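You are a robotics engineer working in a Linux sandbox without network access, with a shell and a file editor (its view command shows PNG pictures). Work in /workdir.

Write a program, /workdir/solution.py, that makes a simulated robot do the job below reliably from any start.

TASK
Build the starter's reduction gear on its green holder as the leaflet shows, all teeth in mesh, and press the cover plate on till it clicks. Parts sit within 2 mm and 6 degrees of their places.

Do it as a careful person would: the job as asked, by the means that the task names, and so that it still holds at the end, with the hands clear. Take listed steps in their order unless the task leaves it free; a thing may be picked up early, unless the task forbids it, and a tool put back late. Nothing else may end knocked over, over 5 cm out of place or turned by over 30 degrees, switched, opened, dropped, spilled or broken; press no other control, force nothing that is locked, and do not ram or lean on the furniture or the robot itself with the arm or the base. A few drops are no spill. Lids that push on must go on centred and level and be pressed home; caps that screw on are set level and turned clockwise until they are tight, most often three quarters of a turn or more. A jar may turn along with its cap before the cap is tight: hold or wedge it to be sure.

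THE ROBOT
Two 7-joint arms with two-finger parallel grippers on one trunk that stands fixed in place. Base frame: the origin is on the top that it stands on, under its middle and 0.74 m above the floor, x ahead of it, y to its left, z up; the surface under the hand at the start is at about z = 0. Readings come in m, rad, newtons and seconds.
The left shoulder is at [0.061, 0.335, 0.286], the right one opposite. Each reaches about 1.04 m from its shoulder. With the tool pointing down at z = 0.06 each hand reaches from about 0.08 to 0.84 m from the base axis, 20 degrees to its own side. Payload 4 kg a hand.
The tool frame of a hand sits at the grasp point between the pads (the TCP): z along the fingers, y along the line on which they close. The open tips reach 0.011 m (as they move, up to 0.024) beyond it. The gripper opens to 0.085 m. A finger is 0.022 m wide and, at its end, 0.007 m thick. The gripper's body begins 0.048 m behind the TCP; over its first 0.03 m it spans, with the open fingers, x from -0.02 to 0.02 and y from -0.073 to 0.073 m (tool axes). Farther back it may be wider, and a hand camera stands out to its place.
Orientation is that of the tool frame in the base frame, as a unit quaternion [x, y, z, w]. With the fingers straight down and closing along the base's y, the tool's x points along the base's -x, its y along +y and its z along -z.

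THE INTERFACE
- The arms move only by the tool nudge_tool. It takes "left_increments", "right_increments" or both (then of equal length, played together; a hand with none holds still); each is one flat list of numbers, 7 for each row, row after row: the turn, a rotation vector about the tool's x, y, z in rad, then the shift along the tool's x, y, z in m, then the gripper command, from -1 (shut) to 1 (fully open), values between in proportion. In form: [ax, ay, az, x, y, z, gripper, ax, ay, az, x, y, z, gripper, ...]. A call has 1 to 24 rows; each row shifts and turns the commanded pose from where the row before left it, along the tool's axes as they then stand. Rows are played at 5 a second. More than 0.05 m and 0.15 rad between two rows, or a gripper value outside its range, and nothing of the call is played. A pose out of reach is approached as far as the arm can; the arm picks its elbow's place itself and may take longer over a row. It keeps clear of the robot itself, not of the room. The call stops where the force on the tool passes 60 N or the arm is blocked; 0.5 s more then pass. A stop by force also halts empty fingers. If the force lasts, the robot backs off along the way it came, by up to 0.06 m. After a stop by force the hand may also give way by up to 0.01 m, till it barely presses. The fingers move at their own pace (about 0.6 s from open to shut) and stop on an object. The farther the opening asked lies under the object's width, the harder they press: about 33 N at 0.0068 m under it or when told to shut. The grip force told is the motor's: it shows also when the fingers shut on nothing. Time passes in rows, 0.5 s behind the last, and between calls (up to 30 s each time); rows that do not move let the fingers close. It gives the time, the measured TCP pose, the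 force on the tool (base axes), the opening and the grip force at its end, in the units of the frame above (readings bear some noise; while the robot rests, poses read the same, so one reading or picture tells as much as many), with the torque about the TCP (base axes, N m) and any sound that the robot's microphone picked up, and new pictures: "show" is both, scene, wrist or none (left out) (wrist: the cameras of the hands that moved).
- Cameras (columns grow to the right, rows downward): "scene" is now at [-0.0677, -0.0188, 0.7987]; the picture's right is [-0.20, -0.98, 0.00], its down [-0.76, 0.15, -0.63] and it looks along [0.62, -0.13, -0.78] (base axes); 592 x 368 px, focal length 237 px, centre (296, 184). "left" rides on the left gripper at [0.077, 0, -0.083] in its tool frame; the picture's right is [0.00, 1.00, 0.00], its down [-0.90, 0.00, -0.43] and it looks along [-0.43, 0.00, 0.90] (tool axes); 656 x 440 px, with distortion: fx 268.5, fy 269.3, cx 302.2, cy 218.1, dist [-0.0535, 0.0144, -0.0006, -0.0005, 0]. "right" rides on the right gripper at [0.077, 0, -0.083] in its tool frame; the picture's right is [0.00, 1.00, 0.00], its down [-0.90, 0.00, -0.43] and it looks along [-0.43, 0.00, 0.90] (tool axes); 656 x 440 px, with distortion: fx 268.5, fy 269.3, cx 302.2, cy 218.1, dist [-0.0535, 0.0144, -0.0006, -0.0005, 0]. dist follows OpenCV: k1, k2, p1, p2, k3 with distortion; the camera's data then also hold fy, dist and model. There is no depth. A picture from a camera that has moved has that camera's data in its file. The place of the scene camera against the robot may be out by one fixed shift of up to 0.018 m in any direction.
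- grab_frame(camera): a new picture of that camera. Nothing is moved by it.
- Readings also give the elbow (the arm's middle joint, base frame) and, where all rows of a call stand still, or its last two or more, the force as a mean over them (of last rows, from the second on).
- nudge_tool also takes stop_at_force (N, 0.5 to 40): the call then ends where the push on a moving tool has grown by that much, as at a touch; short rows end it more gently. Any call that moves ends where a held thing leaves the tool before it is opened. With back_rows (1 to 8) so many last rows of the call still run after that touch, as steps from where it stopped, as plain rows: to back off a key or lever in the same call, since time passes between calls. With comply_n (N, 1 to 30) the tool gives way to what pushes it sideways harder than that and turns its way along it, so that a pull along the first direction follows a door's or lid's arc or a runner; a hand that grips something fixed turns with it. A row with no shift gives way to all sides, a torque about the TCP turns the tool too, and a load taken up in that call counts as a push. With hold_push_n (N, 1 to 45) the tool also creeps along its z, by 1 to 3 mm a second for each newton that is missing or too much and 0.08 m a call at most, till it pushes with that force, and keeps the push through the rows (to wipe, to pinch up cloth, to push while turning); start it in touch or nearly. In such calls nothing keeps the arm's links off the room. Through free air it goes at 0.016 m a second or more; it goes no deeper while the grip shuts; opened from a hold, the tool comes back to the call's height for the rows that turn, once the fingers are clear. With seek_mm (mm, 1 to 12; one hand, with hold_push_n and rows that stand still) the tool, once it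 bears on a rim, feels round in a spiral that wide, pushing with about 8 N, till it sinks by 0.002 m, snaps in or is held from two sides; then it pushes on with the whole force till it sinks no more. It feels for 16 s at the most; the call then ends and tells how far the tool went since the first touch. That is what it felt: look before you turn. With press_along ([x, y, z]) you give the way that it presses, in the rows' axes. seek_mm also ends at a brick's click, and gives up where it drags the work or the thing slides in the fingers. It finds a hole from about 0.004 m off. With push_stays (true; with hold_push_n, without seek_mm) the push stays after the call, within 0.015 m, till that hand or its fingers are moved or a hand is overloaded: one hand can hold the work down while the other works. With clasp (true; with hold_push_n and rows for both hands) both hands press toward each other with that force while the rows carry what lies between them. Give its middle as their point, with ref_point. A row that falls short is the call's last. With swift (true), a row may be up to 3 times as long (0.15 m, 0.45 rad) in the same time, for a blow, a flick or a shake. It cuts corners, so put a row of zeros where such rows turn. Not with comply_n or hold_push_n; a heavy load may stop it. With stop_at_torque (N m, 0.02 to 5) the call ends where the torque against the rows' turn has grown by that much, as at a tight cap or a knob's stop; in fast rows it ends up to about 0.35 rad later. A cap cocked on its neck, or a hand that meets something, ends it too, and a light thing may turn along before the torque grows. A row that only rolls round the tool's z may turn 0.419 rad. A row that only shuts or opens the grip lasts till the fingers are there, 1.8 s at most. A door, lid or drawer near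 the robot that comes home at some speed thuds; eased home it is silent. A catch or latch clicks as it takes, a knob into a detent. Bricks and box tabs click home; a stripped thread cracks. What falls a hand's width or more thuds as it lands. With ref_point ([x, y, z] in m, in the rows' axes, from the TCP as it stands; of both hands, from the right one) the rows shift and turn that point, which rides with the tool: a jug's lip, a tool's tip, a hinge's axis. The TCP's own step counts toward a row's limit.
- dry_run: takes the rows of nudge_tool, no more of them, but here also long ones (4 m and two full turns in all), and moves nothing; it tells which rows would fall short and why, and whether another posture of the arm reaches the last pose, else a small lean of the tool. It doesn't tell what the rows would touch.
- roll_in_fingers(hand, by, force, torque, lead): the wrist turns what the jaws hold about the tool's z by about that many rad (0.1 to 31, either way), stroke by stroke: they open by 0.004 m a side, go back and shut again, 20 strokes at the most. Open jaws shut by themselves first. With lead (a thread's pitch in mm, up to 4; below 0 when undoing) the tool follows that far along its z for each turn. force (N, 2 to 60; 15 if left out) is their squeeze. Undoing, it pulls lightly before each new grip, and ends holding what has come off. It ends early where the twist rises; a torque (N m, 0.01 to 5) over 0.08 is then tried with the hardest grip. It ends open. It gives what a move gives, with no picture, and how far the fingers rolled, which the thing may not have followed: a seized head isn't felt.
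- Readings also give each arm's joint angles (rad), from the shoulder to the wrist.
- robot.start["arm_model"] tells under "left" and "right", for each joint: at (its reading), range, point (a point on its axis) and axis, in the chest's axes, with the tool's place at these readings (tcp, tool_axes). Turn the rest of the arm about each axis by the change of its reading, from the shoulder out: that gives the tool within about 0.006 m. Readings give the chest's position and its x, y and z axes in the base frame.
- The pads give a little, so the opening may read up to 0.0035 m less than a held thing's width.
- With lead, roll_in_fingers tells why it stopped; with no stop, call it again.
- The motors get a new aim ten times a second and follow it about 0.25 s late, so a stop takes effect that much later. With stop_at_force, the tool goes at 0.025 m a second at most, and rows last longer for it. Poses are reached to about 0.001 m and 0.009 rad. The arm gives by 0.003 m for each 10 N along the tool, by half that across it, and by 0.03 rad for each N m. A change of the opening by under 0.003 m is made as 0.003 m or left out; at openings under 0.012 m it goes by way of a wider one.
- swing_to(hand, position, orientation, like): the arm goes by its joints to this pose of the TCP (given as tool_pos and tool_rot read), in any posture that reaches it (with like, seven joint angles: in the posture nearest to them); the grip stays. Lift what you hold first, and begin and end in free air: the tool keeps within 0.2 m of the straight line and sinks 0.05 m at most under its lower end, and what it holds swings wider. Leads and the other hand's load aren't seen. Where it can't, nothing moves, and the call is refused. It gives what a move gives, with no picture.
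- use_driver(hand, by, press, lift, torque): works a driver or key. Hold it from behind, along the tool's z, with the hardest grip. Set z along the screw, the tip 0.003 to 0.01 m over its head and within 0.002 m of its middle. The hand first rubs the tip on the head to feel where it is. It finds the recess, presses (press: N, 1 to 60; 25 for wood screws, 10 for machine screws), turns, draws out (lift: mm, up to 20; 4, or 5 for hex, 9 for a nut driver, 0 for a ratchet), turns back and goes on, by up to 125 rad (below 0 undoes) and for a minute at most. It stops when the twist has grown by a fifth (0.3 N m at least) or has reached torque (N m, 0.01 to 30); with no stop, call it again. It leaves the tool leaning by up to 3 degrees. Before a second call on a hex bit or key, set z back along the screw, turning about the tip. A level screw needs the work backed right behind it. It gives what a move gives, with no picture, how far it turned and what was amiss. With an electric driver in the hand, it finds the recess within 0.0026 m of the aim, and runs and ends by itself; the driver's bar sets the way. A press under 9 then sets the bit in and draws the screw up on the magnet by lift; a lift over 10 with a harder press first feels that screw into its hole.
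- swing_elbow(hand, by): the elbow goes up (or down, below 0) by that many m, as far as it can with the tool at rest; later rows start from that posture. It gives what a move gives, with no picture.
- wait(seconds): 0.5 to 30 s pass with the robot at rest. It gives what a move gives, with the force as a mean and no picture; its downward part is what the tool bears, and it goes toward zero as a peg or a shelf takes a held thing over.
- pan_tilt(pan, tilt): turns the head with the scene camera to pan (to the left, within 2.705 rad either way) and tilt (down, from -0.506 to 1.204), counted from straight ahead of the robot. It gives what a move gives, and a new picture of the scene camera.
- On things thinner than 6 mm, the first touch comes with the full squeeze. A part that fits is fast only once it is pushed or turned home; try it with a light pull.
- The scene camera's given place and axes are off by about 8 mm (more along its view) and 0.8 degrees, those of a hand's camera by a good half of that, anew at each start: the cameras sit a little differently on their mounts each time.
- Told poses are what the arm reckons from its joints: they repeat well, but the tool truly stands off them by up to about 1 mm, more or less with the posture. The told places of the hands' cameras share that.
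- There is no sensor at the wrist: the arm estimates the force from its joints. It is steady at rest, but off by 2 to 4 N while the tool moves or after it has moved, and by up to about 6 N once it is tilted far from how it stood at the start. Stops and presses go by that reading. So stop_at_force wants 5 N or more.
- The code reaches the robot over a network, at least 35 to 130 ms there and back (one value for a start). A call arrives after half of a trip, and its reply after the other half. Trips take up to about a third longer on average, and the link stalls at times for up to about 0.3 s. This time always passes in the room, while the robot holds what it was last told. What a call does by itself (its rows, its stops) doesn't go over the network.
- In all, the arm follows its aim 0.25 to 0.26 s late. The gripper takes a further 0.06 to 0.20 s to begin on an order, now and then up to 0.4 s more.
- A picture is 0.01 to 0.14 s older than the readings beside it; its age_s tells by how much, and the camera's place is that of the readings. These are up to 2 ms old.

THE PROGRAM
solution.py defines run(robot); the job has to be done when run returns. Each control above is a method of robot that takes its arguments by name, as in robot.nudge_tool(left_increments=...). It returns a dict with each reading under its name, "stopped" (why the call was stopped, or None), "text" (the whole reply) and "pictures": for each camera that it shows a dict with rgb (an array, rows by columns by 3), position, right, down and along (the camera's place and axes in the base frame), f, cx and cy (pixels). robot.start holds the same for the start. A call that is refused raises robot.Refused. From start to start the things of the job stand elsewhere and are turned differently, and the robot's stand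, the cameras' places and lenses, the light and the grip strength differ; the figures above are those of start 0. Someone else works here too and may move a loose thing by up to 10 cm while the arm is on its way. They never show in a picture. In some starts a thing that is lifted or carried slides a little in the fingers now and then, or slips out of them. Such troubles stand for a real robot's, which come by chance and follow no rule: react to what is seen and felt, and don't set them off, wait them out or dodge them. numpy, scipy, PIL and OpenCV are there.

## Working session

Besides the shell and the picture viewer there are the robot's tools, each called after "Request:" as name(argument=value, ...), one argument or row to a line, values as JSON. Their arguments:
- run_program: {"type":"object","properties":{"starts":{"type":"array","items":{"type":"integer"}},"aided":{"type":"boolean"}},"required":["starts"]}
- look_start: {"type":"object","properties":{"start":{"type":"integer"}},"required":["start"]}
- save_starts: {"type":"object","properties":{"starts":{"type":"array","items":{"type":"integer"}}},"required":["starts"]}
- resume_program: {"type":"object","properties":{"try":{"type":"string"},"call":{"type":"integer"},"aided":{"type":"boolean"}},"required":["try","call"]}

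Start 0 reads:
time: 0.0
left_tool_pos: [0.4523, 0.084, 0.2743]
left_tool_rot: [-0.001, 1.0, 0.0, 0.0]
left_ft_force: [0.0, 0.0, 0.0]
left_torque: [0.0, 0.0, 0.0]
left_width: 0.0851
left_finger_force: 0.1
left_joint angles: [0.267, 0.435, -0.443, 1.456, 0.188, 1.293, 2.416]
left_elbow: [0.2299, 0.2901, 0.669]
right_tool_pos: [0.4638, -0.2838, 0.3118]
right_tool_rot: [0.0, 1.0, 0.001, 0.001]
right_ft_force: [0.0, 0.0, 0.0]
right_torque: [0.0, 0.0, 0.0]
right_width: 0.0851
right_finger_force: 0.0
right_joint angles: [-0.714, 0.562, -1.358, 1.539, 0.55, 1.482, 2.482]
right_elbow: [0.219, -0.4811, 0.645]
chest position: [-0.0, -0.0001, 0.2856]
chest axes: [[1.0, 0.0004, 0.0], [-0.0004, 1.0, 0.0], [0.0, 0.0, 1.0]]
head pan, tilt: [-0.201, 0.888]
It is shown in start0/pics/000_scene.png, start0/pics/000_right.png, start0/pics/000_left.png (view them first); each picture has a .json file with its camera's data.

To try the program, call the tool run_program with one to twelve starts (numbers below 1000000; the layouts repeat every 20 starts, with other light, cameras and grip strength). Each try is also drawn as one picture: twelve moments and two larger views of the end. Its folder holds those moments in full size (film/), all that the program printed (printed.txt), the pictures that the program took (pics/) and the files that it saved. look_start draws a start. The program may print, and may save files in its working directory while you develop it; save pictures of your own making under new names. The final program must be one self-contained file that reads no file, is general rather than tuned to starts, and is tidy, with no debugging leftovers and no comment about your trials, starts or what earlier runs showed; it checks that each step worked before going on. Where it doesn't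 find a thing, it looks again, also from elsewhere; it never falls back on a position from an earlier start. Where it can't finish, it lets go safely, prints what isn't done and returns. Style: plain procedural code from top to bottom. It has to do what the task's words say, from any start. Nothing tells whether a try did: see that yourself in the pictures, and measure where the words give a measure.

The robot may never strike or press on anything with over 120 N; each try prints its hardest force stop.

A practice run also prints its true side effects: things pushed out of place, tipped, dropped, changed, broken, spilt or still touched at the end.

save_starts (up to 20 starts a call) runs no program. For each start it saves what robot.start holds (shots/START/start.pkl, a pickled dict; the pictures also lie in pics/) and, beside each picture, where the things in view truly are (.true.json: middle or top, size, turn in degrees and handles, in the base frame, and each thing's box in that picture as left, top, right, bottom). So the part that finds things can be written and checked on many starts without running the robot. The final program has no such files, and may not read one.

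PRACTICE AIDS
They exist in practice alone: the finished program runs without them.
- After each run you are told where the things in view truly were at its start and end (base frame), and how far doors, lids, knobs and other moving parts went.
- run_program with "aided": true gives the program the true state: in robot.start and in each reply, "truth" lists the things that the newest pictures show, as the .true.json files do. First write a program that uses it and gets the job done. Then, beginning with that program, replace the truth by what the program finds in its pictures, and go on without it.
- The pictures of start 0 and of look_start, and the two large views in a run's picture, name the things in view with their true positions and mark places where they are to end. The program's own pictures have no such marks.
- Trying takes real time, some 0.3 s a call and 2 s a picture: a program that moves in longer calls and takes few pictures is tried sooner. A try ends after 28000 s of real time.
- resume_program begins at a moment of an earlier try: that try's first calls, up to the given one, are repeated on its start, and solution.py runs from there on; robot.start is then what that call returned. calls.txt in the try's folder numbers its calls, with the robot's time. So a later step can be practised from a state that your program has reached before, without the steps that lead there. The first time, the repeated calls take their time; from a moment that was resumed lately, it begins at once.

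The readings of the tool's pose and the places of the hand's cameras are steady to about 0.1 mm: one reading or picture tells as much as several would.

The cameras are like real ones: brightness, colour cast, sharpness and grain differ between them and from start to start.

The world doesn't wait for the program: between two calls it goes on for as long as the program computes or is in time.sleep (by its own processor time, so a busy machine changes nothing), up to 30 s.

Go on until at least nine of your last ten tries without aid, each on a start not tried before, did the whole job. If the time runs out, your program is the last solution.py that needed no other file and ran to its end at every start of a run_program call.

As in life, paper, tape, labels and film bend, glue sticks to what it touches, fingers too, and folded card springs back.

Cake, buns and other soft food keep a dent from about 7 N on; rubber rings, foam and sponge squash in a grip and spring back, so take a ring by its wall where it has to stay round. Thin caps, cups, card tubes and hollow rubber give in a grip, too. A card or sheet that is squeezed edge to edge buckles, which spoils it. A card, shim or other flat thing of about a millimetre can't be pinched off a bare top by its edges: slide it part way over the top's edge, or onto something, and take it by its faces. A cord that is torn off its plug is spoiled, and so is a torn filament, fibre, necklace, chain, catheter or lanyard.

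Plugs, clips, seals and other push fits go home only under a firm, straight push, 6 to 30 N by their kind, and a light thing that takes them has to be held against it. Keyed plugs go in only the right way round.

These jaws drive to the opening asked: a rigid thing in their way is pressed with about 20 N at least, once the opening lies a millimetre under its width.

```bash
cd /workdir; ls -laR . | head -50; cat start0/pics/*.json; nproc; python3 -c "import cv2, scipy, numpy; print(cv2.__version__, scipy.__version__, numpy.__version__)"
```

```text
.:
total 16
drwxr-xr-x  4 agent agent 4096 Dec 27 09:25 .
drwxr-xr-x 22 root  root  4096 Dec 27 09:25 ..
drwxr-xr-x  2 agent agent 4096 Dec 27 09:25 pics
drwxr-xr-x  3 agent agent 4096 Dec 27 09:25 start0

./pics:
total 8
drwxr-xr-x 2 agent agent 4096 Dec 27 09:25 .
drwxr-xr-x 4 agent agent 4096 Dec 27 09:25 ..

./start0:
total 12
drwxr-xr-x 3 agent agent 4096 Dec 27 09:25 .
drwxr-xr-x 4 agent agent 4096 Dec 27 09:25 ..
drwxr-xr-x 2 agent agent 4096 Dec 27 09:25 pics

./start0/pics:
total 1212
drwxr-xr-x 2 agent agent   4096 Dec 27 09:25 .
drwxr-xr-x 3 agent agent   4096 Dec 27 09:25 ..
-rw-r--r-- 1 agent agent    275 Jan  1  1970 000_left.json
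-rw-r--r-- 1 agent agent 418516 Jan  1  1970 000_left.png
-rw-r--r-- 1 agent agent    276 Jan  1  1970 000_right.json
-rw-r--r-- 1 agent agent 446212 Jan  1  1970 000_right.png
-rw-r--r-- 1 agent agent    198 Jan  1  1970 000_scene.json
-rw-r--r-- 1 agent agent 350458 Jan  1  1970 000_scene.png
{"position": [0.3749, 0.0846, 0.3573], "right": [-0.0016, 1.0, 0.0004], "down": [0.9024, 0.0012, 0.4308], "along": [0.4308, 0.0011, -0.9024], "f": 268.5, "cx": 302.2, "cy": 218.1, "fy": 269.3, "dist": [-0.0535, 0.0144, -0.0006, -0.0005, 0], "model": "radial", "age_s": 0.034}{"position": [0.3861, -0.2839, 0.3946], "right": [-0.0008, 1.0, 0.0014], "down": [0.9017, 0.0001, 0.4326], "along": [0.4326, 0.0016, -0.9017], "f": 268.5, "cx": 302.2, "cy": 218.1, "fy": 269.3, "dist": [-0.0535, 0.0144, -0.0006, -0.0005, 0], "model": "radial", "age_s": 0.017}{"position": [-0.0677, -0.0188, 0.7987], "right": [-0.199, -0.98, 0.0], "down": [-0.7601, 0.1543, -0.6312], "along": [0.6186, -0.1256, -0.7756], "f": 237.2, "cx": 296.0, "cy": 184.0, "age_s": 0.039}2
4.12.0 1.16.1 2.3.5
```

View /workdir/start0/pics/000_scene.png

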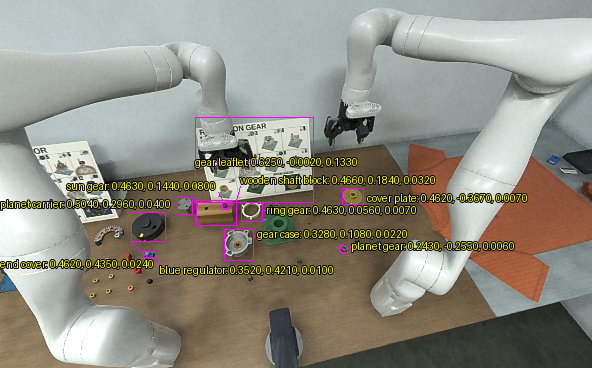

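View /workdir/start0/pics/000_right.png

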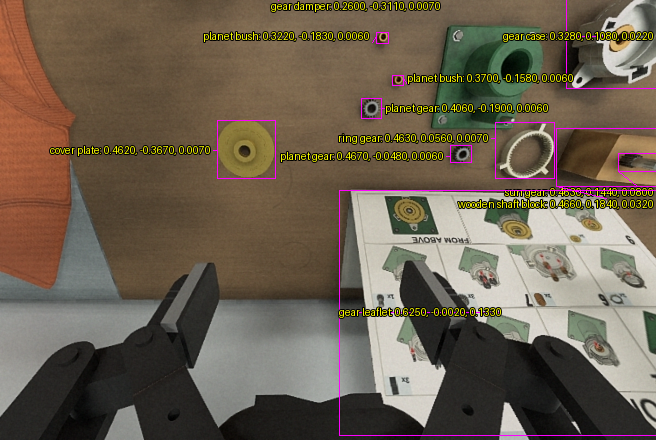

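View /workdir/start0/pics/000_left.png

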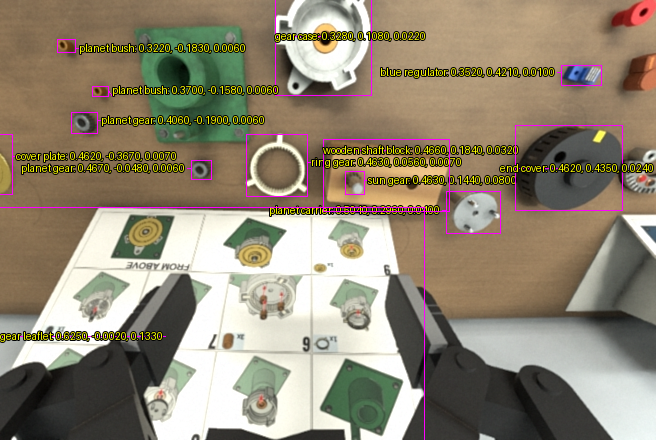

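Request:
save_starts(
  starts=[0,1,2,3,4,5,6,7,8,9,10,11,12,13,14,15,16,17,18,19],
)

```text
shots/0: start.pkl, pics/000_scene.true.json, pics/000_right.true.json, pics/000_left.true.json
shots/1: start.pkl, pics/000_scene.true.json, pics/000_right.true.json, pics/000_left.true.json
shots/2: start.pkl, pics/000_scene.true.json, pics/000_right.true.json, pics/000_left.true.json
shots/3: start.pkl, pics/000_scene.true.json, pics/000_right.true.json, pics/000_left.true.json
shots/4: start.pkl, pics/000_scene.true.json, pics/000_right.true.json, pics/000_left.true.json
shots/5: start.pkl, pics/000_scene.true.json, pics/000_right.true.json, pics/000_left.true.json
shots/6: start.pkl, pics/000_scene.true.json, pics/000_right.true.json, pics/000_left.true.json
shots/7: start.pkl, pics/000_scene.true.json, pics/000_right.true.json, pics/000_left.true.json
shots/8: start.pkl, pics/000_scene.true.json, pics/000_right.true.json, pics/000_left.true.json
shots/9: start.pkl, pics/000_scene.true.json, pics/000_right.true.json, pics/000_left.true.json
shots/10: start.pkl, pics/000_scene.true.json, pics/000_right.true.json, pics/000_left.true.json
shots/11: start.pkl, pics/000_scene.true.json, pics/000_right.true.json, pics/000_left.true.json
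shots/12: start.pkl, pics/000_scene.true.json, pics/000_right.true.json, pics/000_left.true.json
shots/13: start.pkl, pics/000_scene.true.json, pics/000_right.true.json, pics/000_left.true.json
shots/14: start.pkl, pics/000_scene.true.json, pics/000_right.true.json, pics/000_left.true.json
shots/15: start.pkl, pics/000_scene.true.json, pics/000_right.true.json, pics/000_left.true.json
shots/16: start.pkl, pics/000_scene.true.json, pics/000_right.true.json, pics/000_left.true.json
shots/17: start.pkl, pics/000_scene.true.json, pics/000_right.true.json, pics/000_left.true.json
shots/18: start.pkl, pics/000_scene.true.json, pics/000_right.true.json, pics/000_left.true.json
shots/19: start.pkl, pics/000_scene.true.json, pics/000_right.true.json, pics/000_left.true.json
```

Request:
look_start(
  start=1,
)

```text
time: 0.0
left_tool_pos: [0.4406, 0.1311, 0.3373]
left_tool_rot: [0.0, 1.0, 0.0, 0.0]
left_ft_force: [0.0, 0.0, 0.0]
left_torque: [0.0, 0.0, 0.0]
left_width: 0.085
left_finger_force: 0.0
left_joint angles: [0.11, 0.33, -0.529, 1.41, 0.166, 1.445, 2.506]
left_elbow: [0.1932, 0.3219, 0.6849]
right_tool_pos: [0.4779, -0.2592, 0.2888]
right_tool_rot: [0.001, 1.0, 0.0, 0.0]
right_ft_force: [0.0, 0.0, 0.0]
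right_torque: [0.0, 0.0, 0.0]
right_width: 0.085
right_finger_force: 0.0
right_joint angles: [-0.585, 0.572, -1.237, 1.539, 0.545, 1.419, 2.452]
right_elbow: [0.241, -0.4611, 0.6432]
chest position: [-0.0002, -0.0, 0.2858]
chest axes: [[1.0, 0.0004, 0.0], [-0.0004, 1.0, 0.0], [0.0, 0.0, 1.0]]
head pan, tilt: [0.298, 0.991]
pictures: runs/002_start1/pics/000_scene.png, runs/002_start1/pics/000_right.png, runs/002_start1/pics/000_left.png
```

```bash
cd /workdir; ls shots/0 shots/0/pics; cat shots/0/pics/000_left.true.json; echo; cat shots/0/pics/000_right.true.json; echo;  cat shots/0/pics/000_scene.true.json; python3 -c "
import pickle
d=pickle.load(open('shots/0/start.pkl','rb'))
for k,v in d.items():
    if k=='pictures':
        for c,p in v.items(): print(c,{a:(b if a!='rgb' else b.shape) for a,b in p.items()})
    else: print(k,v)
"
```

```text
shots/0:
pics
start.pkl

shots/0/pics:
000_left.json
000_left.png
000_left.true.json
000_right.json
000_right.png
000_right.true.json
000_scene.json
000_scene.png
000_scene.true.json
{"time_s": 0.0, "things": [{"name": "gear case", "centre": [0.328, 0.108, 0.022], "size": [0.098, 0.116, 0.044], "yaw": -125.0, "tilt": 0, "foot_top_z": [0.0, 0.044], "box": [275, -25, 371, 95]}, {"name": "planet carrier", "centre": [0.504, 0.296, 0.04], "size": [0.052, 0.052, 0.08], "yaw": 7.0, "tilt": 0, "foot_top_z": [0.0, 0.08], "box": [446, 191, 500, 233]}, {"name": "ring gear", "centre": [0.463, 0.056, 0.007], "size": [0.082, 0.081, 0.014], "yaw": -96.0, "tilt": 0, "foot_top_z": [0.0, 0.014], "box": [246, 134, 307, 196]}, {"name": "sun gear", "centre": [0.463, 0.144, 0.08], "size": [0.017, 0.017, 0.042], "yaw": -95.0, "tilt": 0, "foot_top_z": [0.059, 0.101], "box": [345, 171, 364, 194]}, {"name": "planet bush", "centre": [0.37, -0.158, 0.006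], "size": [0.011, 0.011, 0.012], "yaw": -1.0, "tilt": 0, "foot_top_z": [0.0, 0.012], "box": [92, 86, 108, 96]}, {"name": "planet gear", "centre": [0.467, -0.048, 0.006], "size": [0.025, 0.024, 0.012], "yaw": 75.0, "tilt": 0, "foot_top_z": [0.0, 0.012], "box": [191, 160, 211, 179]}, {"name": "planet bush", "centre": [0.322, -0.183, 0.006], "size": [0.011, 0.011, 0.012], "yaw": -165.0, "tilt": 0, "foot_top_z": [0.0, 0.012], "box": [57, 39, 75, 52]}, {"name": "planet gear", "centre": [0.243, -0.255, 0.006], "size": [0.025, 0.024, 0.012], "yaw": -161.0, "tilt": 0, "foot_top_z": [0.0, 0.012]}, {"name": "gear damper", "centre": [0.26, -0.311, 0.007], "size": [0.008, 0.016, 0.014], "yaw": 170.0, "tilt": 0, "foot_top_z": [0.0, 0.014]}, {"name": "planet gear", "centre": [0.406, -0.19, 0.006], "size": [0.025, 0.024, 0.012], "yaw": 170.0, "tilt": 0, "foot_top_z": [0.0, 0.012], "box": [71, 112, 97, 133]}, {"name": "cover plate", "centre": [0.462, -0.367, 0.007], "size": [0.084, 0.084, 0.013], "yaw": -30.0, "tilt": 0, "foot_top_z": [0.0, 0.013], "box": [-54, 134, 12, 194]}, {"name": "wooden shaft block", "centre": [0.466, 0.184, 0.032], "size": [0.129, 0.059, 0.063], "yaw": -95.0, "tilt": 0, "foot_top_z": [0.0, 0.063], "box": [323, 139, 449, 211]}, {"name": "gear leaflet", "centre": [0.625, -0.002, 0.133], "size": [0.42, 0.193, 0.265], "yaw": -91.0, "tilt": 0, "foot_top_z": [0.0, 0.265], "box": [-3, 207, 424, 461]}, {"name": "end cover", "centre": [0.462, 0.435, 0.024], "size": [0.104, 0.104, 0.047], "yaw": -100.0, "tilt": 0, "foot_top_z": [0.0, 0.047], "box": [515, 125, 622, 210]}, {"name": "blue regulator", "centre": [0.352, 0.421, 0.01], "size": [0.033, 0.014, 0.02], "yaw": -102.0, "tilt": 0, "foot_top_z": [0.0, 0.02], "box": [561, 65, 601, 85]}]}
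{"time_s": 0.0, "things": [{"name": "gear case", "centre": [0.328, 0.108, 0.022], "size": [0.098, 0.116, 0.044], "yaw": -125.0, "tilt": 0, "foot_top_z": [0.0, 0.044], "box": [566, -14, 661, 88]}, {"name": "planet carrier", "centre": [0.504, 0.296, 0.04], "size": [0.052, 0.052, 0.08], "yaw": 7.0, "tilt": 0, "foot_top_z": [0.0, 0.08]}, {"name": "ring gear", "centre": [0.463, 0.056, 0.007], "size": [0.082, 0.081, 0.014], "yaw": -96.0, "tilt": 0, "foot_top_z": [0.0, 0.014], "box": [495, 122, 554, 178]}, {"name": "sun gear", "centre": [0.463, 0.144, 0.08], "size": [0.017, 0.017, 0.042], "yaw": -95.0, "tilt": 0, "foot_top_z": [0.059, 0.101], "box": [618, 153, 657, 171]}, {"name": "planet bush", "centre": [0.37, -0.158, 0.006], "size": [0.011, 0.011, 0.012], "yaw": -1.0, "tilt": 0, "foot_top_z": [0.0, 0.012], "box": [392, 75, 403, 85]}, {"name": "planet gear", "centre": [0.467, -0.048, 0.006], "size": [0.025, 0.024, 0.012], "yaw": 75.0, "tilt": 0, "foot_top_z": [0.0, 0.012], "box": [450, 145, 471, 162]}, {"name": "planet bush", "centre": [0.322, -0.183, 0.006], "size": [0.011, 0.011, 0.012], "yaw": -165.0, "tilt": 0, "foot_top_z": [0.0, 0.012], "box": [376, 32, 388, 43]}, {"name": "planet gear", "centre": [0.243, -0.255, 0.006], "size": [0.025, 0.024, 0.012], "yaw": -161.0, "tilt": 0, "foot_top_z": [0.0, 0.012]}, {"name": "gear damper", "centre": [0.26, -0.311, 0.007], "size": [0.008, 0.016, 0.014], "yaw": 170.0, "tilt": 0, "foot_top_z": [0.0, 0.014], "box": [271, -27, 286, -17]}, {"name": "planet gear", "centre": [0.406, -0.19, 0.006], "size": [0.025, 0.024, 0.012], "yaw": 170.0, "tilt": 0, "foot_top_z": [0.0, 0.012], "box": [361, 98, 381, 118]}, {"name": "cover plate", "centre": [0.462, -0.367, 0.007], "size": [0.084, 0.084, 0.013], "yaw": -30.0, "tilt": 0, "foot_top_z": [0.0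, 0.013], "box": [217, 120, 275, 178]}, {"name": "wooden shaft block", "centre": [0.466, 0.184, 0.032], "size": [0.129, 0.059, 0.063], "yaw": -95.0, "tilt": 0, "foot_top_z": [0.0, 0.063], "box": [556, 128, 657, 186]}, {"name": "gear leaflet", "centre": [0.625, -0.002, 0.133], "size": [0.42, 0.193, 0.265], "yaw": -91.0, "tilt": 0, "foot_top_z": [0.0, 0.265], "box": [339, 190, 659, 435]}, {"name": "end cover", "centre": [0.462, 0.435, 0.024], "size": [0.104, 0.104, 0.047], "yaw": -100.0, "tilt": 0, "foot_top_z": [0.0, 0.047]}, {"name": "blue regulator", "centre": [0.352, 0.421, 0.01], "size": [0.033, 0.014, 0.02], "yaw": -102.0, "tilt": 0, "foot_top_z": [0.0, 0.02]}]}
{"time_s": 0.0, "things": [{"name": "gear case", "centre": [0.328, 0.108, 0.022], "size": [0.098, 0.116, 0.044], "yaw": -125.0, "tilt": 0, "foot_top_z": [0.0, 0.044], "box": [224, 229, 253, 260]}, {"name": "planet carrier", "centre": [0.504, 0.296, 0.04], "size": [0.052, 0.052, 0.08], "yaw": 7.0, "tilt": 0, "foot_top_z": [0.0, 0.08], "box": [177, 197, 192, 214]}, {"name": "ring gear", "centre": [0.463, 0.056, 0.007], "size": [0.082, 0.081, 0.014], "yaw": -96.0, "tilt": 0, "foot_top_z": [0.0, 0.014], "box": [241, 202, 262, 221]}, {"name": "sun gear", "centre": [0.463, 0.144, 0.08], "size": [0.017, 0.017, 0.042], "yaw": -95.0, "tilt": 0, "foot_top_z": [0.059, 0.101], "box": [222, 200, 228, 209]}, {"name": "planet bush", "centre": [0.37, -0.158, 0.006], "size": [0.011, 0.011, 0.012], "yaw": -1.0, "tilt": 0, "foot_top_z": [0.0, 0.012]}, {"name": "planet gear", "centre": [0.467, -0.048, 0.006], "size": [0.025, 0.024, 0.012], "yaw": 75.0, "tilt": 0, "foot_top_z": [0.0, 0.012]}, {"name": "planet bush", "centre": [0.322, -0.183, 0.006], "size": [0.011, 0.011, 0.012], "yaw": -165.0, "tilt": 0, "foot_top_z": [0.0, 0.012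]}, {"name": "planet gear", "centre": [0.243, -0.255, 0.006], "size": [0.025, 0.024, 0.012], "yaw": -161.0, "tilt": 0, "foot_top_z": [0.0, 0.012], "box": [340, 245, 347, 252]}, {"name": "gear damper", "centre": [0.26, -0.311, 0.007], "size": [0.008, 0.016, 0.014], "yaw": 170.0, "tilt": 0, "foot_top_z": [0.0, 0.014]}, {"name": "planet gear", "centre": [0.406, -0.19, 0.006], "size": [0.025, 0.024, 0.012], "yaw": 170.0, "tilt": 0, "foot_top_z": [0.0, 0.012]}, {"name": "cover plate", "centre": [0.462, -0.367, 0.007], "size": [0.084, 0.084, 0.013], "yaw": -30.0, "tilt": 0, "foot_top_z": [0.0, 0.013], "box": [342, 188, 363, 204]}, {"name": "wooden shaft block", "centre": [0.466, 0.184, 0.032], "size": [0.129, 0.059, 0.063], "yaw": -95.0, "tilt": 0, "foot_top_z": [0.0, 0.063], "box": [196, 200, 236, 225]}, {"name": "gear leaflet", "centre": [0.625, -0.002, 0.133], "size": [0.42, 0.193, 0.265], "yaw": -91.0, "tilt": 0, "foot_top_z": [0.0, 0.265], "box": [195, 117, 313, 202]}, {"name": "end cover", "centre": [0.462, 0.435, 0.024], "size": [0.104, 0.104, 0.047], "yaw": -100.0, "tilt": 0, "foot_top_z": [0.0, 0.047], "box": [131, 212, 165, 241]}, {"name": "blue regulator", "centre": [0.352, 0.421, 0.01], "size": [0.033, 0.014, 0.02], "yaw": -102.0, "tilt": 0, "foot_top_z": [0.0, 0.02], "box": [143, 251, 155, 257]}]}stopped None
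text time: 0.0
left_tool_pos: [0.4523, 0.084, 0.2743]
left_tool_rot: [-0.001, 1.0, 0.0, 0.0]
left_ft_force: [0.0, 0.0, 0.0]
left_torque: [0.0, 0.0, 0.0]
left_width: 0.0851
left_finger_force: 0.1
left_joint angles: [0.267, 0.435, -0.443, 1.456, 0.188, 1.293, 2.416]
left_elbow: [0.2299, 0.2901, 0.669]
right_tool_pos: [0.4638, -0.2838, 0.3118]
right_tool_rot: [0.0, 1.0, 0.001, 0.001]
right_ft_force: [0.0, 0.0, 0.0]
right_torque: [0.0, 0.0, 0.0]
right_width: 0.0851
right_finger_force: 0.0
right_joint angles: [-0.714, 0.562, -1.358, 1.539, 0.55, 1.482, 2.482]
right_elbow: [0.219, -0.4811, 0.645]
chest position: [-0.0, -0.0001, 0.2856]
chest axes: [[1.0, 0.0004, 0.0], [-0.0004, 1.0, 0.0], [0.0, 0.0, 1.0]]
head pan, tilt: [-0.201, 0.888]
time 0.0
left_tool_pos [0.4523, 0.084, 0.2743]
left_tool_rot [-0.001, 1.0, 0.0, 0.0]
left_ft_force [0.0, 0.0, 0.0]
left_torque [0.0, 0.0, 0.0]
left_width 0.0851
left_finger_force 0.1
left_joint angles [0.267, 0.435, -0.443, 1.456, 0.188, 1.293, 2.416]
left_elbow [0.2299, 0.2901, 0.669]
right_tool_pos [0.4638, -0.2838, 0.3118]
right_tool_rot [0.0, 1.0, 0.001, 0.001]
right_ft_force [0.0, 0.0, 0.0]
right_torque [0.0, 0.0, 0.0]
right_width 0.0851
right_finger_force 0.0
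right_joint angles [-0.714, 0.562, -1.358, 1.539, 0.55, 1.482, 2.482]
right_elbow [0.219, -0.4811, 0.645]
chest position [-0.0, -0.0001, 0.2856]
chest axes [[1.0, 0.0004, 0.0], [-0.0004, 1.0, 0.0], [0.0, 0.0, 1.0]]
head pan, tilt [-0.201, 0.888]
scene {'position': array([-0.0677, -0.0188,  0.7987]), 'right': array([-0.199, -0.98 ,  0.   ]), 'down': array([-0.7601,  0.1543, -0.6312]), 'along': array([ 0.6186, -0.1256, -0.7756]), 'f': 237.2, 'cx': 296.0, 'cy': 184.0, 'age_s': 0.039, 'rgb': (368, 592, 3)}
right {'position': array([ 0.3861, -0.2839,  0.3946]), 'right': array([-8.0e-04,  1.0e+00,  1.4e-03]), 'down': array([9.017e-01, 1.000e-04, 4.326e-01]), 'along': array([ 0.4326,  0.0016, -0.9017]), 'f': 268.5, 'cx': 302.2, 'cy': 218.1, 'fy': 269.3, 'dist': array([-0.0535,  0.0144, -0.0006, -0.0005,  0.    ]), 'model': 'radial', 'age_s': 0.017, 'rgb': (440, 656, 3)}
left {'position': array([0.3749, 0.0846, 0.3573]), 'right': array([-1.6e-03,  1.0e+00,  4.0e-04]), 'down': array([0.9024, 0.0012, 0.4308]), 'along': array([ 0.4308,  0.0011, -0.9024]), 'f': 268.5, 'cx': 302.2, 'cy': 218.1, 'fy': 269.3, 'dist': array([-0.0535,  0.0144, -0.0006, -0.0005,  0.    ]), 'model': 'radial', 'age_s': 0.034, 'rgb': (440, 656, 3)}
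arm_model {'left': {'at': [0.26756, 0.43476, -0.44262, 1.4556, 0.18919, 1.29329, 2.41466], 'range': [[-3.05433, 3.05433], [-2.19911, 2.19911], [-3.05433, 3.05433], [0.03491, 2.53073], [-3.05433, 3.05433], [-2.04204, 2.04204], [-3.05433, 3.05433]], 'point': [[0.06, 0.33, -0.1283], [0.0614, 0.3352, 0.0], [0.1486, 0.3179, 0.1908], [0.2301, 0.2896, 0.3828], [0.3761, 0.1516, 0.3269], [0.4522, 0.0838, 0.2979], [0.4521, 0.0838, 0.1304]], 'axis': [[0.0, 0.0, -1.0], [0.2644, 0.9644, 0.0], [0.4061, -0.1114, 0.907], [0.6136, 0.7687, -0.1804], [0.7193, -0.6385, -0.2738], [0.6639, 0.7478, 0.0005], [0.0004, 0.0003, -1.0]], 'slides': [False, False, False, False, False, False, False], 'tcp': [0.4522, 0.0838, -0.0116], 'tool_axes': [[-1.0, -0.0008, -0.0004], [-0.0008, 1.0, 0.0003], [0.0004, 0.0003, -1.0]]}, 'right': {'at': [-0.71314, 0.56217, -1.35734, 1.53938, 0.55065, 1.48178, 2.48168], 'range': [[-3.05433, 3.05433], [-2.19911, 2.19911], [-3.05433, 3.05433], [0.03491, 2.53073], [-3.05433, 3.05433], [-2.04204, 2.04204], [-3.05433, 3.05433]], 'point': [[0.06, -0.33, -0.1283], [0.0565, -0.3341, 0.0], [0.1371, -0.4123, 0.178], [0.2188, -0.4812, 0.3593], [0.3798, -0.3494, 0.3447], [0.4631, -0.2846, 0.3355], [0.4634, -0.2842, 0.1681]], 'axis': [[0.0, 0.0, 1.0], [0.6543, 0.7563, 0.0], [-0.4032, 0.3488, -0.8461], [-0.4868, 0.7012, 0.521], [-0.7872, -0.6106, 0.0863], [-0.6129, 0.7901, -0.0003], [-0.0022, -0.0013, 1.0]], 'slides': [False, False, False, False, False, False, False], 'tcp': [0.4637, -0.2841, 0.026], 'tool_axes': [[-1.0, 0.0001, -0.0022], [0.0001, 1.0, 0.0013], [0.0022, 0.0013, -1.0]]}}
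```

View /workdir/runs/002_start1/pics/000_scene.png

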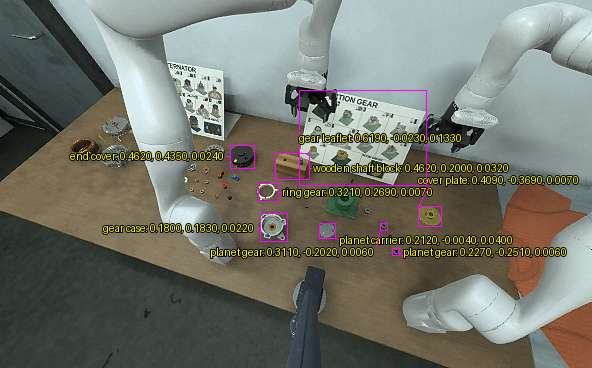

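```bash
cd /workdir; cat > tab.py <<'E'
import json,collections
for s in range(20):
    th={}
    for c in ['scene','left','right']:
        for t in json.load(open(f'shots/{s}/pics/000_{c}.true.json'))['things']:
            th[(t['name'],tuple(t['centre']))]=t
    print('---',s)
    for k in sorted(th):
        t=th[k]; print('  ',t['name'],t['centre'],t['size'],t['yaw'],t['tilt'],{a:b for a,b in t.items() if a not in('name','centre','size','yaw','tilt','box','foot_top_z')})
E
python3 tab.py | head -150
```

```text
--- 0
   blue regulator [0.352, 0.421, 0.01] [0.033, 0.014, 0.02] -102.0 0 {}
   cover plate [0.462, -0.367, 0.007] [0.084, 0.084, 0.013] -30.0 0 {}
   end cover [0.462, 0.435, 0.024] [0.104, 0.104, 0.047] -100.0 0 {}
   gear case [0.328, 0.108, 0.022] [0.098, 0.116, 0.044] -125.0 0 {}
   gear damper [0.26, -0.311, 0.007] [0.008, 0.016, 0.014] 170.0 0 {}
   gear leaflet [0.625, -0.002, 0.133] [0.42, 0.193, 0.265] -91.0 0 {}
   planet bush [0.322, -0.183, 0.006] [0.011, 0.011, 0.012] -165.0 0 {}
   planet bush [0.37, -0.158, 0.006] [0.011, 0.011, 0.012] -1.0 0 {}
   planet carrier [0.504, 0.296, 0.04] [0.052, 0.052, 0.08] 7.0 0 {}
   planet gear [0.243, -0.255, 0.006] [0.025, 0.024, 0.012] -161.0 0 {}
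   planet gear [0.406, -0.19, 0.006] [0.025, 0.024, 0.012] 170.0 0 {}
   planet gear [0.467, -0.048, 0.006] [0.025, 0.024, 0.012] 75.0 0 {}
   ring gear [0.463, 0.056, 0.007] [0.082, 0.081, 0.014] -96.0 0 {}
   sun gear [0.463, 0.144, 0.08] [0.017, 0.017, 0.042] -95.0 0 {}
   wooden shaft block [0.466, 0.184, 0.032] [0.129, 0.059, 0.063] -95.0 0 {}
--- 1
   cover plate [0.409, -0.369, 0.007] [0.084, 0.084, 0.013] 88.0 0 {}
   end cover [0.462, 0.435, 0.024] [0.104, 0.104, 0.047] -100.0 0 {}
   gear case [0.18, 0.183, 0.022] [0.098, 0.116, 0.044] 150.0 0 {}
   gear damper [0.339, 0.166, 0.007] [0.008, 0.016, 0.014] 83.0 0 {}
   gear damper [0.477, -0.059, 0.007] [0.008, 0.016, 0.014] -94.0 0 {}
   gear leaflet [0.619, -0.023, 0.133] [0.42, 0.193, 0.265] -94.0 0 {}
   planet bush [0.289, -0.289, 0.006] [0.011, 0.011, 0.012] 58.0 0 {}
   planet bush [0.309, 0.092, 0.006] [0.011, 0.011, 0.012] 163.0 0 {}
   planet bush [0.455, -0.231, 0.006] [0.011, 0.011, 0.012] 30.0 0 {}
   planet carrier [0.212, -0.004, 0.04] [0.052, 0.052, 0.08] 59.0 0 {}
   planet gear [0.227, -0.251, 0.006] [0.025, 0.024, 0.012] 38.0 0 {}
   planet gear [0.311, -0.202, 0.006] [0.025, 0.024, 0.012] -24.0 0 {}
   planet gear [0.356, -0.137, 0.006] [0.025, 0.024, 0.012] 19.0 0 {}
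   ring gear [0.321, 0.269, 0.007] [0.082, 0.081, 0.014] -98.0 0 {}
   sun gear [0.462, 0.161, 0.08] [0.017, 0.017, 0.042] -91.0 0 {}
   wooden shaft block [0.462, 0.2, 0.032] [0.129, 0.059, 0.063] -91.0 0 {}
--- 2
   cover plate [0.41, -0.168, 0.007] [0.084, 0.084, 0.013] -71.0 0 {}
   end cover [0.412, 0.485, 0.024] [0.104, 0.104, 0.047] -100.0 0 {}
   gear case [0.2, 0.2, 0.022] [0.098, 0.116, 0.044] 123.0 0 {}
   gear damper [0.275, 0.103, 0.007] [0.008, 0.016, 0.014] -57.0 0 {}
   gear leaflet [0.581, 0.001, 0.133] [0.42, 0.193, 0.265] -89.0 0 {}
   planet bush [0.204, -0.233, 0.006] [0.011, 0.011, 0.012] -29.0 0 {}
   planet bush [0.21, 0.013, 0.006] [0.011, 0.011, 0.012] 5.0 0 {}
   planet carrier [0.432, 0.046, 0.04] [0.052, 0.052, 0.08] -109.0 0 {}
   planet gear [0.054, -0.067, 0.006] [0.025, 0.024, 0.012] 136.0 0 {}
   planet gear [0.094, -0.184, 0.006] [0.025, 0.024, 0.012] 122.0 0 {}
   planet gear [0.309, -0.2, 0.006] [0.025, 0.024, 0.012] 85.0 0 {}
   ring gear [0.305, 0.353, 0.007] [0.082, 0.081, 0.014] -180.0 0 {}
   sun gear [0.418, 0.166, 0.08] [0.017, 0.017, 0.042] -55.0 0 {}
   wooden shaft block [0.395, 0.198, 0.032] [0.129, 0.059, 0.063] -55.0 0 {}
--- 3
   blue regulator [0.352, 0.47, 0.01] [0.033, 0.014, 0.02] -102.0 0 {}
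   cover plate [0.397, -0.195, 0.007] [0.084, 0.084, 0.013] 132.0 0 {}
   end cover [0.462, 0.485, 0.024] [0.104, 0.104, 0.047] -100.0 0 {}
   gear case [0.263, 0.201, 0.022] [0.098, 0.116, 0.044] -47.0 0 {}
   gear damper [0.185, -0.299, 0.007] [0.008, 0.016, 0.014] -122.0 0 {}
   gear damper [0.266, -0.167, 0.007] [0.008, 0.016, 0.014] 96.0 0 {}
   planet bush [0.17, 0.016, 0.006] [0.011, 0.011, 0.012] -134.0 0 {}
   planet bush [0.432, 0.096, 0.006] [0.011, 0.011, 0.012] 92.0 0 {}
   planet bush [0.474, -0.09, 0.006] [0.011, 0.011, 0.012] -41.0 0 {}
   planet carrier [0.485, 0.06, 0.04] [0.052, 0.052, 0.08] 80.0 0 {}
   planet gear [0.26, 0.021, 0.006] [0.025, 0.024, 0.012] -136.0 0 {}
   planet gear [0.263, -0.073, 0.006] [0.025, 0.024, 0.012] 106.0 0 {}
   planet gear [0.382, 0.107, 0.006] [0.025, 0.024, 0.012] 179.0 0 {}
   ring gear [0.28, 0.367, 0.007] [0.082, 0.081, 0.014] -83.0 0 {}
   sun gear [0.473, 0.227, 0.08] [0.017, 0.017, 0.042] -82.0 0 {}
   wooden shaft block [0.467, 0.266, 0.032] [0.129, 0.059, 0.063] -82.0 0 {}
--- 4
   cover plate [0.446, -0.079, 0.007] [0.084, 0.084, 0.013] 60.0 0 {}
   gear case [0.196, 0.156, 0.022] [0.098, 0.116, 0.044] 41.0 0 {}
   gear damper [0.197, -0.152, 0.007] [0.008, 0.016, 0.014] -146.0 0 {}
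   gear damper [0.353, -0.222, 0.007] [0.008, 0.016, 0.014] -108.0 0 {}
   gear damper [0.354, -0.133, 0.007] [0.008, 0.016, 0.014] -139.0 0 {}
   gear leaflet [0.631, 0.06, 0.133] [0.42, 0.193, 0.265] -90.0 0 {}
   planet bush [0.274, -0.166, 0.006] [0.011, 0.011, 0.012] 66.0 0 {}
   planet carrier [0.454, 0.368, 0.04] [0.052, 0.052, 0.08] -97.0 0 {}
   planet gear [0.262, -0.068, 0.006] [0.025, 0.024, 0.012] 58.0 0 {}
   planet gear [0.309, -0.213, 0.006] [0.025, 0.024, 0.012] 59.0 0 {}
   planet gear [0.522, -0.268, 0.006] [0.025, 0.024, 0.012] 51.0 0 {}
   ring gear [0.36, 0.345, 0.007] [0.082, 0.081, 0.014] 3.0 0 {}
   sun gear [0.424, 0.178, 0.08] [0.017, 0.017, 0.042] -117.0 0 {}
   wooden shaft block [0.442, 0.213, 0.032] [0.129, 0.059, 0.063] -117.0 0 {}
--- 5
   cover plate [0.22, -0.351, 0.007] [0.084, 0.084, 0.013] 165.0 0 {}
   end cover [0.412, 0.485, 0.024] [0.104, 0.104, 0.047] -100.0 0 {}
   gear case [0.198, 0.125, 0.022] [0.098, 0.116, 0.044] 0.0 0 {}
   gear damper [0.226, -0.115, 0.007] [0.008, 0.016, 0.014] -77.0 0 {}
   gear damper [0.328, -0.13, 0.007] [0.008, 0.016, 0.014] -154.0 0 {}
   gear damper [0.439, 0.028, 0.007] [0.008, 0.016, 0.014] -120.0 0 {}
   gear leaflet [0.581, 0.01, 0.133] [0.42, 0.193, 0.265] -90.0 0 {}
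   planet bush [0.227, -0.228, 0.006] [0.011, 0.011, 0.012] 7.0 0 {}
   planet bush [0.27, -0.117, 0.006] [0.011, 0.011, 0.012] 6.0 0 {}
   planet carrier [0.333, 0.14, 0.04] [0.052, 0.052, 0.08] -177.0 0 {}
   planet gear [0.101, 0.021, 0.006] [0.025, 0.024, 0.012] 4.0 0 {}
   planet gear [0.315, -0.085, 0.006] [0.025, 0.024, 0.012] -19.0 0 {}
   planet gear [0.395, -0.222, 0.006] [0.025, 0.024, 0.012] -58.0 0 {}
   ring gear [0.205, 0.311, 0.007] [0.082, 0.081, 0.014] -29.0 0 {}
   sun gear [0.424, 0.184, 0.08] [0.017, 0.017, 0.042] -99.0 0 {}
   wooden shaft block [0.43, 0.223, 0.032] [0.129, 0.059, 0.063] -99.0 0 {}
--- 6
   blue regulator [0.352, 0.421, 0.01] [0.033, 0.014, 0.02] -102.0 0 {}
   cover plate [0.451, -0.148, 0.007] [0.084, 0.084, 0.013] -103.0 0 {}
   end cover [0.462, 0.435, 0.024] [0.104, 0.104, 0.047] -100.0 0 {}
   gear case [0.297, 0.106, 0.022] [0.098, 0.116, 0.044] -50.0 0 {}
   gear damper [0.493, -0.049, 0.007] [0.008, 0.016, 0.014] 129.0 0 {}
   gear leaflet [0.624, -0.025, 0.133] [0.42, 0.193, 0.265] -92.0 0 {}
   planet bush [0.367, -0.128, 0.006] [0.011, 0.011, 0.012] -146.0 0 {}
   planet bush [0.452, -0.299, 0.006] [0.011, 0.011, 0.012] 44.0 0 {}
   planet bush [0.474, 0.046, 0.006] [0.011, 0.011, 0.012] 57.0 0 {}
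   planet carrier [0.363, 0.32, 0.04] [0.052, 0.052, 0.08] -75.0 0 {}
   planet gear [0.107, -0.256, 0.006] [0.025, 0.024, 0.012] 179.0 0 {}
   planet gear [0.179, -0.03, 0.006] [0.025, 0.024, 0.012] 13.0 0 {}
   planet gear [0.241, -0.112, 0.006] [0.025, 0.024, 0.012] 73.0 0 {}
   ring gear [0.176, 0.292, 0.007] [0.082, 0.081, 0.014] 65.0 0 {}
   sun gear [0.455, 0.168, 0.08] [0.017, 0.017, 0.042] -100.0 0 {}
   wooden shaft block [0.461, 0.207, 0.032] [0.129, 0.059, 0.063] -100.0 0 {}
--- 7
   blue regulator [0.302, 0.371, 0.01] [0.033, 0.014, 0.02] -102.0 0 {}
   cover plate [0.372, -0.279, 0.007] [0.084, 0.084, 0.013] -97.0 0 {}
   end cover [0.412, 0.385, 0.024] [0.104, 0.104, 0.047] -100.0 0 {}
   gear case [0.302, 0.065, 0.022] [0.098, 0.116, 0.044] 95.0 0 {}
   gear damper [0.311, -0.203, 0.007] [0.008, 0.016, 0.014] 110.0 0 {}
   gear damper [0.438, -0.195, 0.007] [0.008, 0.016, 0.014] 33.0 0 {}
   gear leaflet [0.577, -0.055, 0.133] [0.42, 0.193, 0.265] -90.0 0 {}
   planet bush [0.399, 0.039, 0.006] [0.011, 0.011, 0.012] 158.0 0 {}
   planet carrier [0.176, 0.064, 0.04] [0.052, 0.052, 0.08] -45.0 0 {}
   planet gear [0.107, -0.114, 0.006] [0.025, 0.024, 0.012] 57.0 0 {}
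   planet gear [0.193, -0.127, 0.006] [0.025, 0.024, 0.012] -177.0 0 {}
   planet gear [0.502, -0.34, 0.006] [0.025, 0.024, 0.012] 43.0 0 {}
   ring gear [0.201, 0.184, 0.007] [0.082, 0.081, 0.014] 171.0 0 {}
   sun gear [0.417, 0.105, 0.08] [0.017, 0.017, 0.042] -90.0 0 {}
   wooden shaft block [0.417, 0.145, 0.032] [0.129, 0.059, 0.063] -90.0 0 {}
--- 8
   cover plate [0.133, -0.069, 0.007] [0.084, 0.084, 0.013] -11.0 0 {}
   gear case [0.242, 0.154, 0.022] [0.098, 0.116, 0.044] -129.0 0 {}
   gear damper [0.328, -0.353, 0.007] [0.008, 0.016, 0.014] -144.0 0 {}
   gear damper [0.407, 0.087, 0.007] [0.008, 0.016, 0.014] 109.0 0 {}
   gear damper [0.464, -0.296, 0.007] [0.008, 0.016, 0.014] 173.0 0 {}
   gear leaflet [0.581, 0.01, 0.133] [0.42, 0.193, 0.265] -90.0 0 {}
   planet bush [0.243, -0.095, 0.006] [0.011, 0.011, 0.012] 74.0 0 {}
   planet bush [0.382, -0.239, 0.006] [0.011, 0.011, 0.012] 155.0 0 {}
   planet bush [0.399, -0.102, 0.006] [0.011, 0.011, 0.012] 150.0 0 {}
   planet carrier [0.422, 0.016, 0.018] [0.052, 0.052, 0.08] -169.0 71 {}
   planet gear [0.172, -0.163, 0.006] [0.025, 0.024, 0.012] -97.0 0 {}
   planet gear [0.208, -0.211, 0.006] [0.025, 0.024, 0.012] -163.0 0 {}
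   planet gear [0.322, -0.1, 0.006] [0.025, 0.024, 0.012] 152.0 0 {}
   ring gear [0.177, 0.32, 0.007] [0.082, 0.081, 0.014] -126.0 0 {}
   sun gear [0.427, 0.241, 0.08] [0.017, 0.017, 0.042] -81.0 0 {}
   wooden shaft block [0.42, 0.28, 0.032] [0.129, 0.059, 0.063] -81.0 0 {}
--- 9
   cover plate [0.401, -0.218, 0.007] [0.084, 0.084, 0.013] 21.0 0 {}
   gear case [0.135, 0.025, 0.022] [0.098, 0.116, 0.044] 172.0 0 {}
```

```bash
cd /workdir; python3 -c "
from PIL import Image
import numpy as np
W,H=592,368
for k in range(2):
    im=Image.new('RGB',(W*3,H*3))
    for i in range(9):
        im.paste(Image.open(f'shots/{k*9+i}/pics/000_scene.png'),((i%3)*W,(i//3)*H))
    im.save(f'pics/scenes{k}.png')
"
```

```text
(no output)
```

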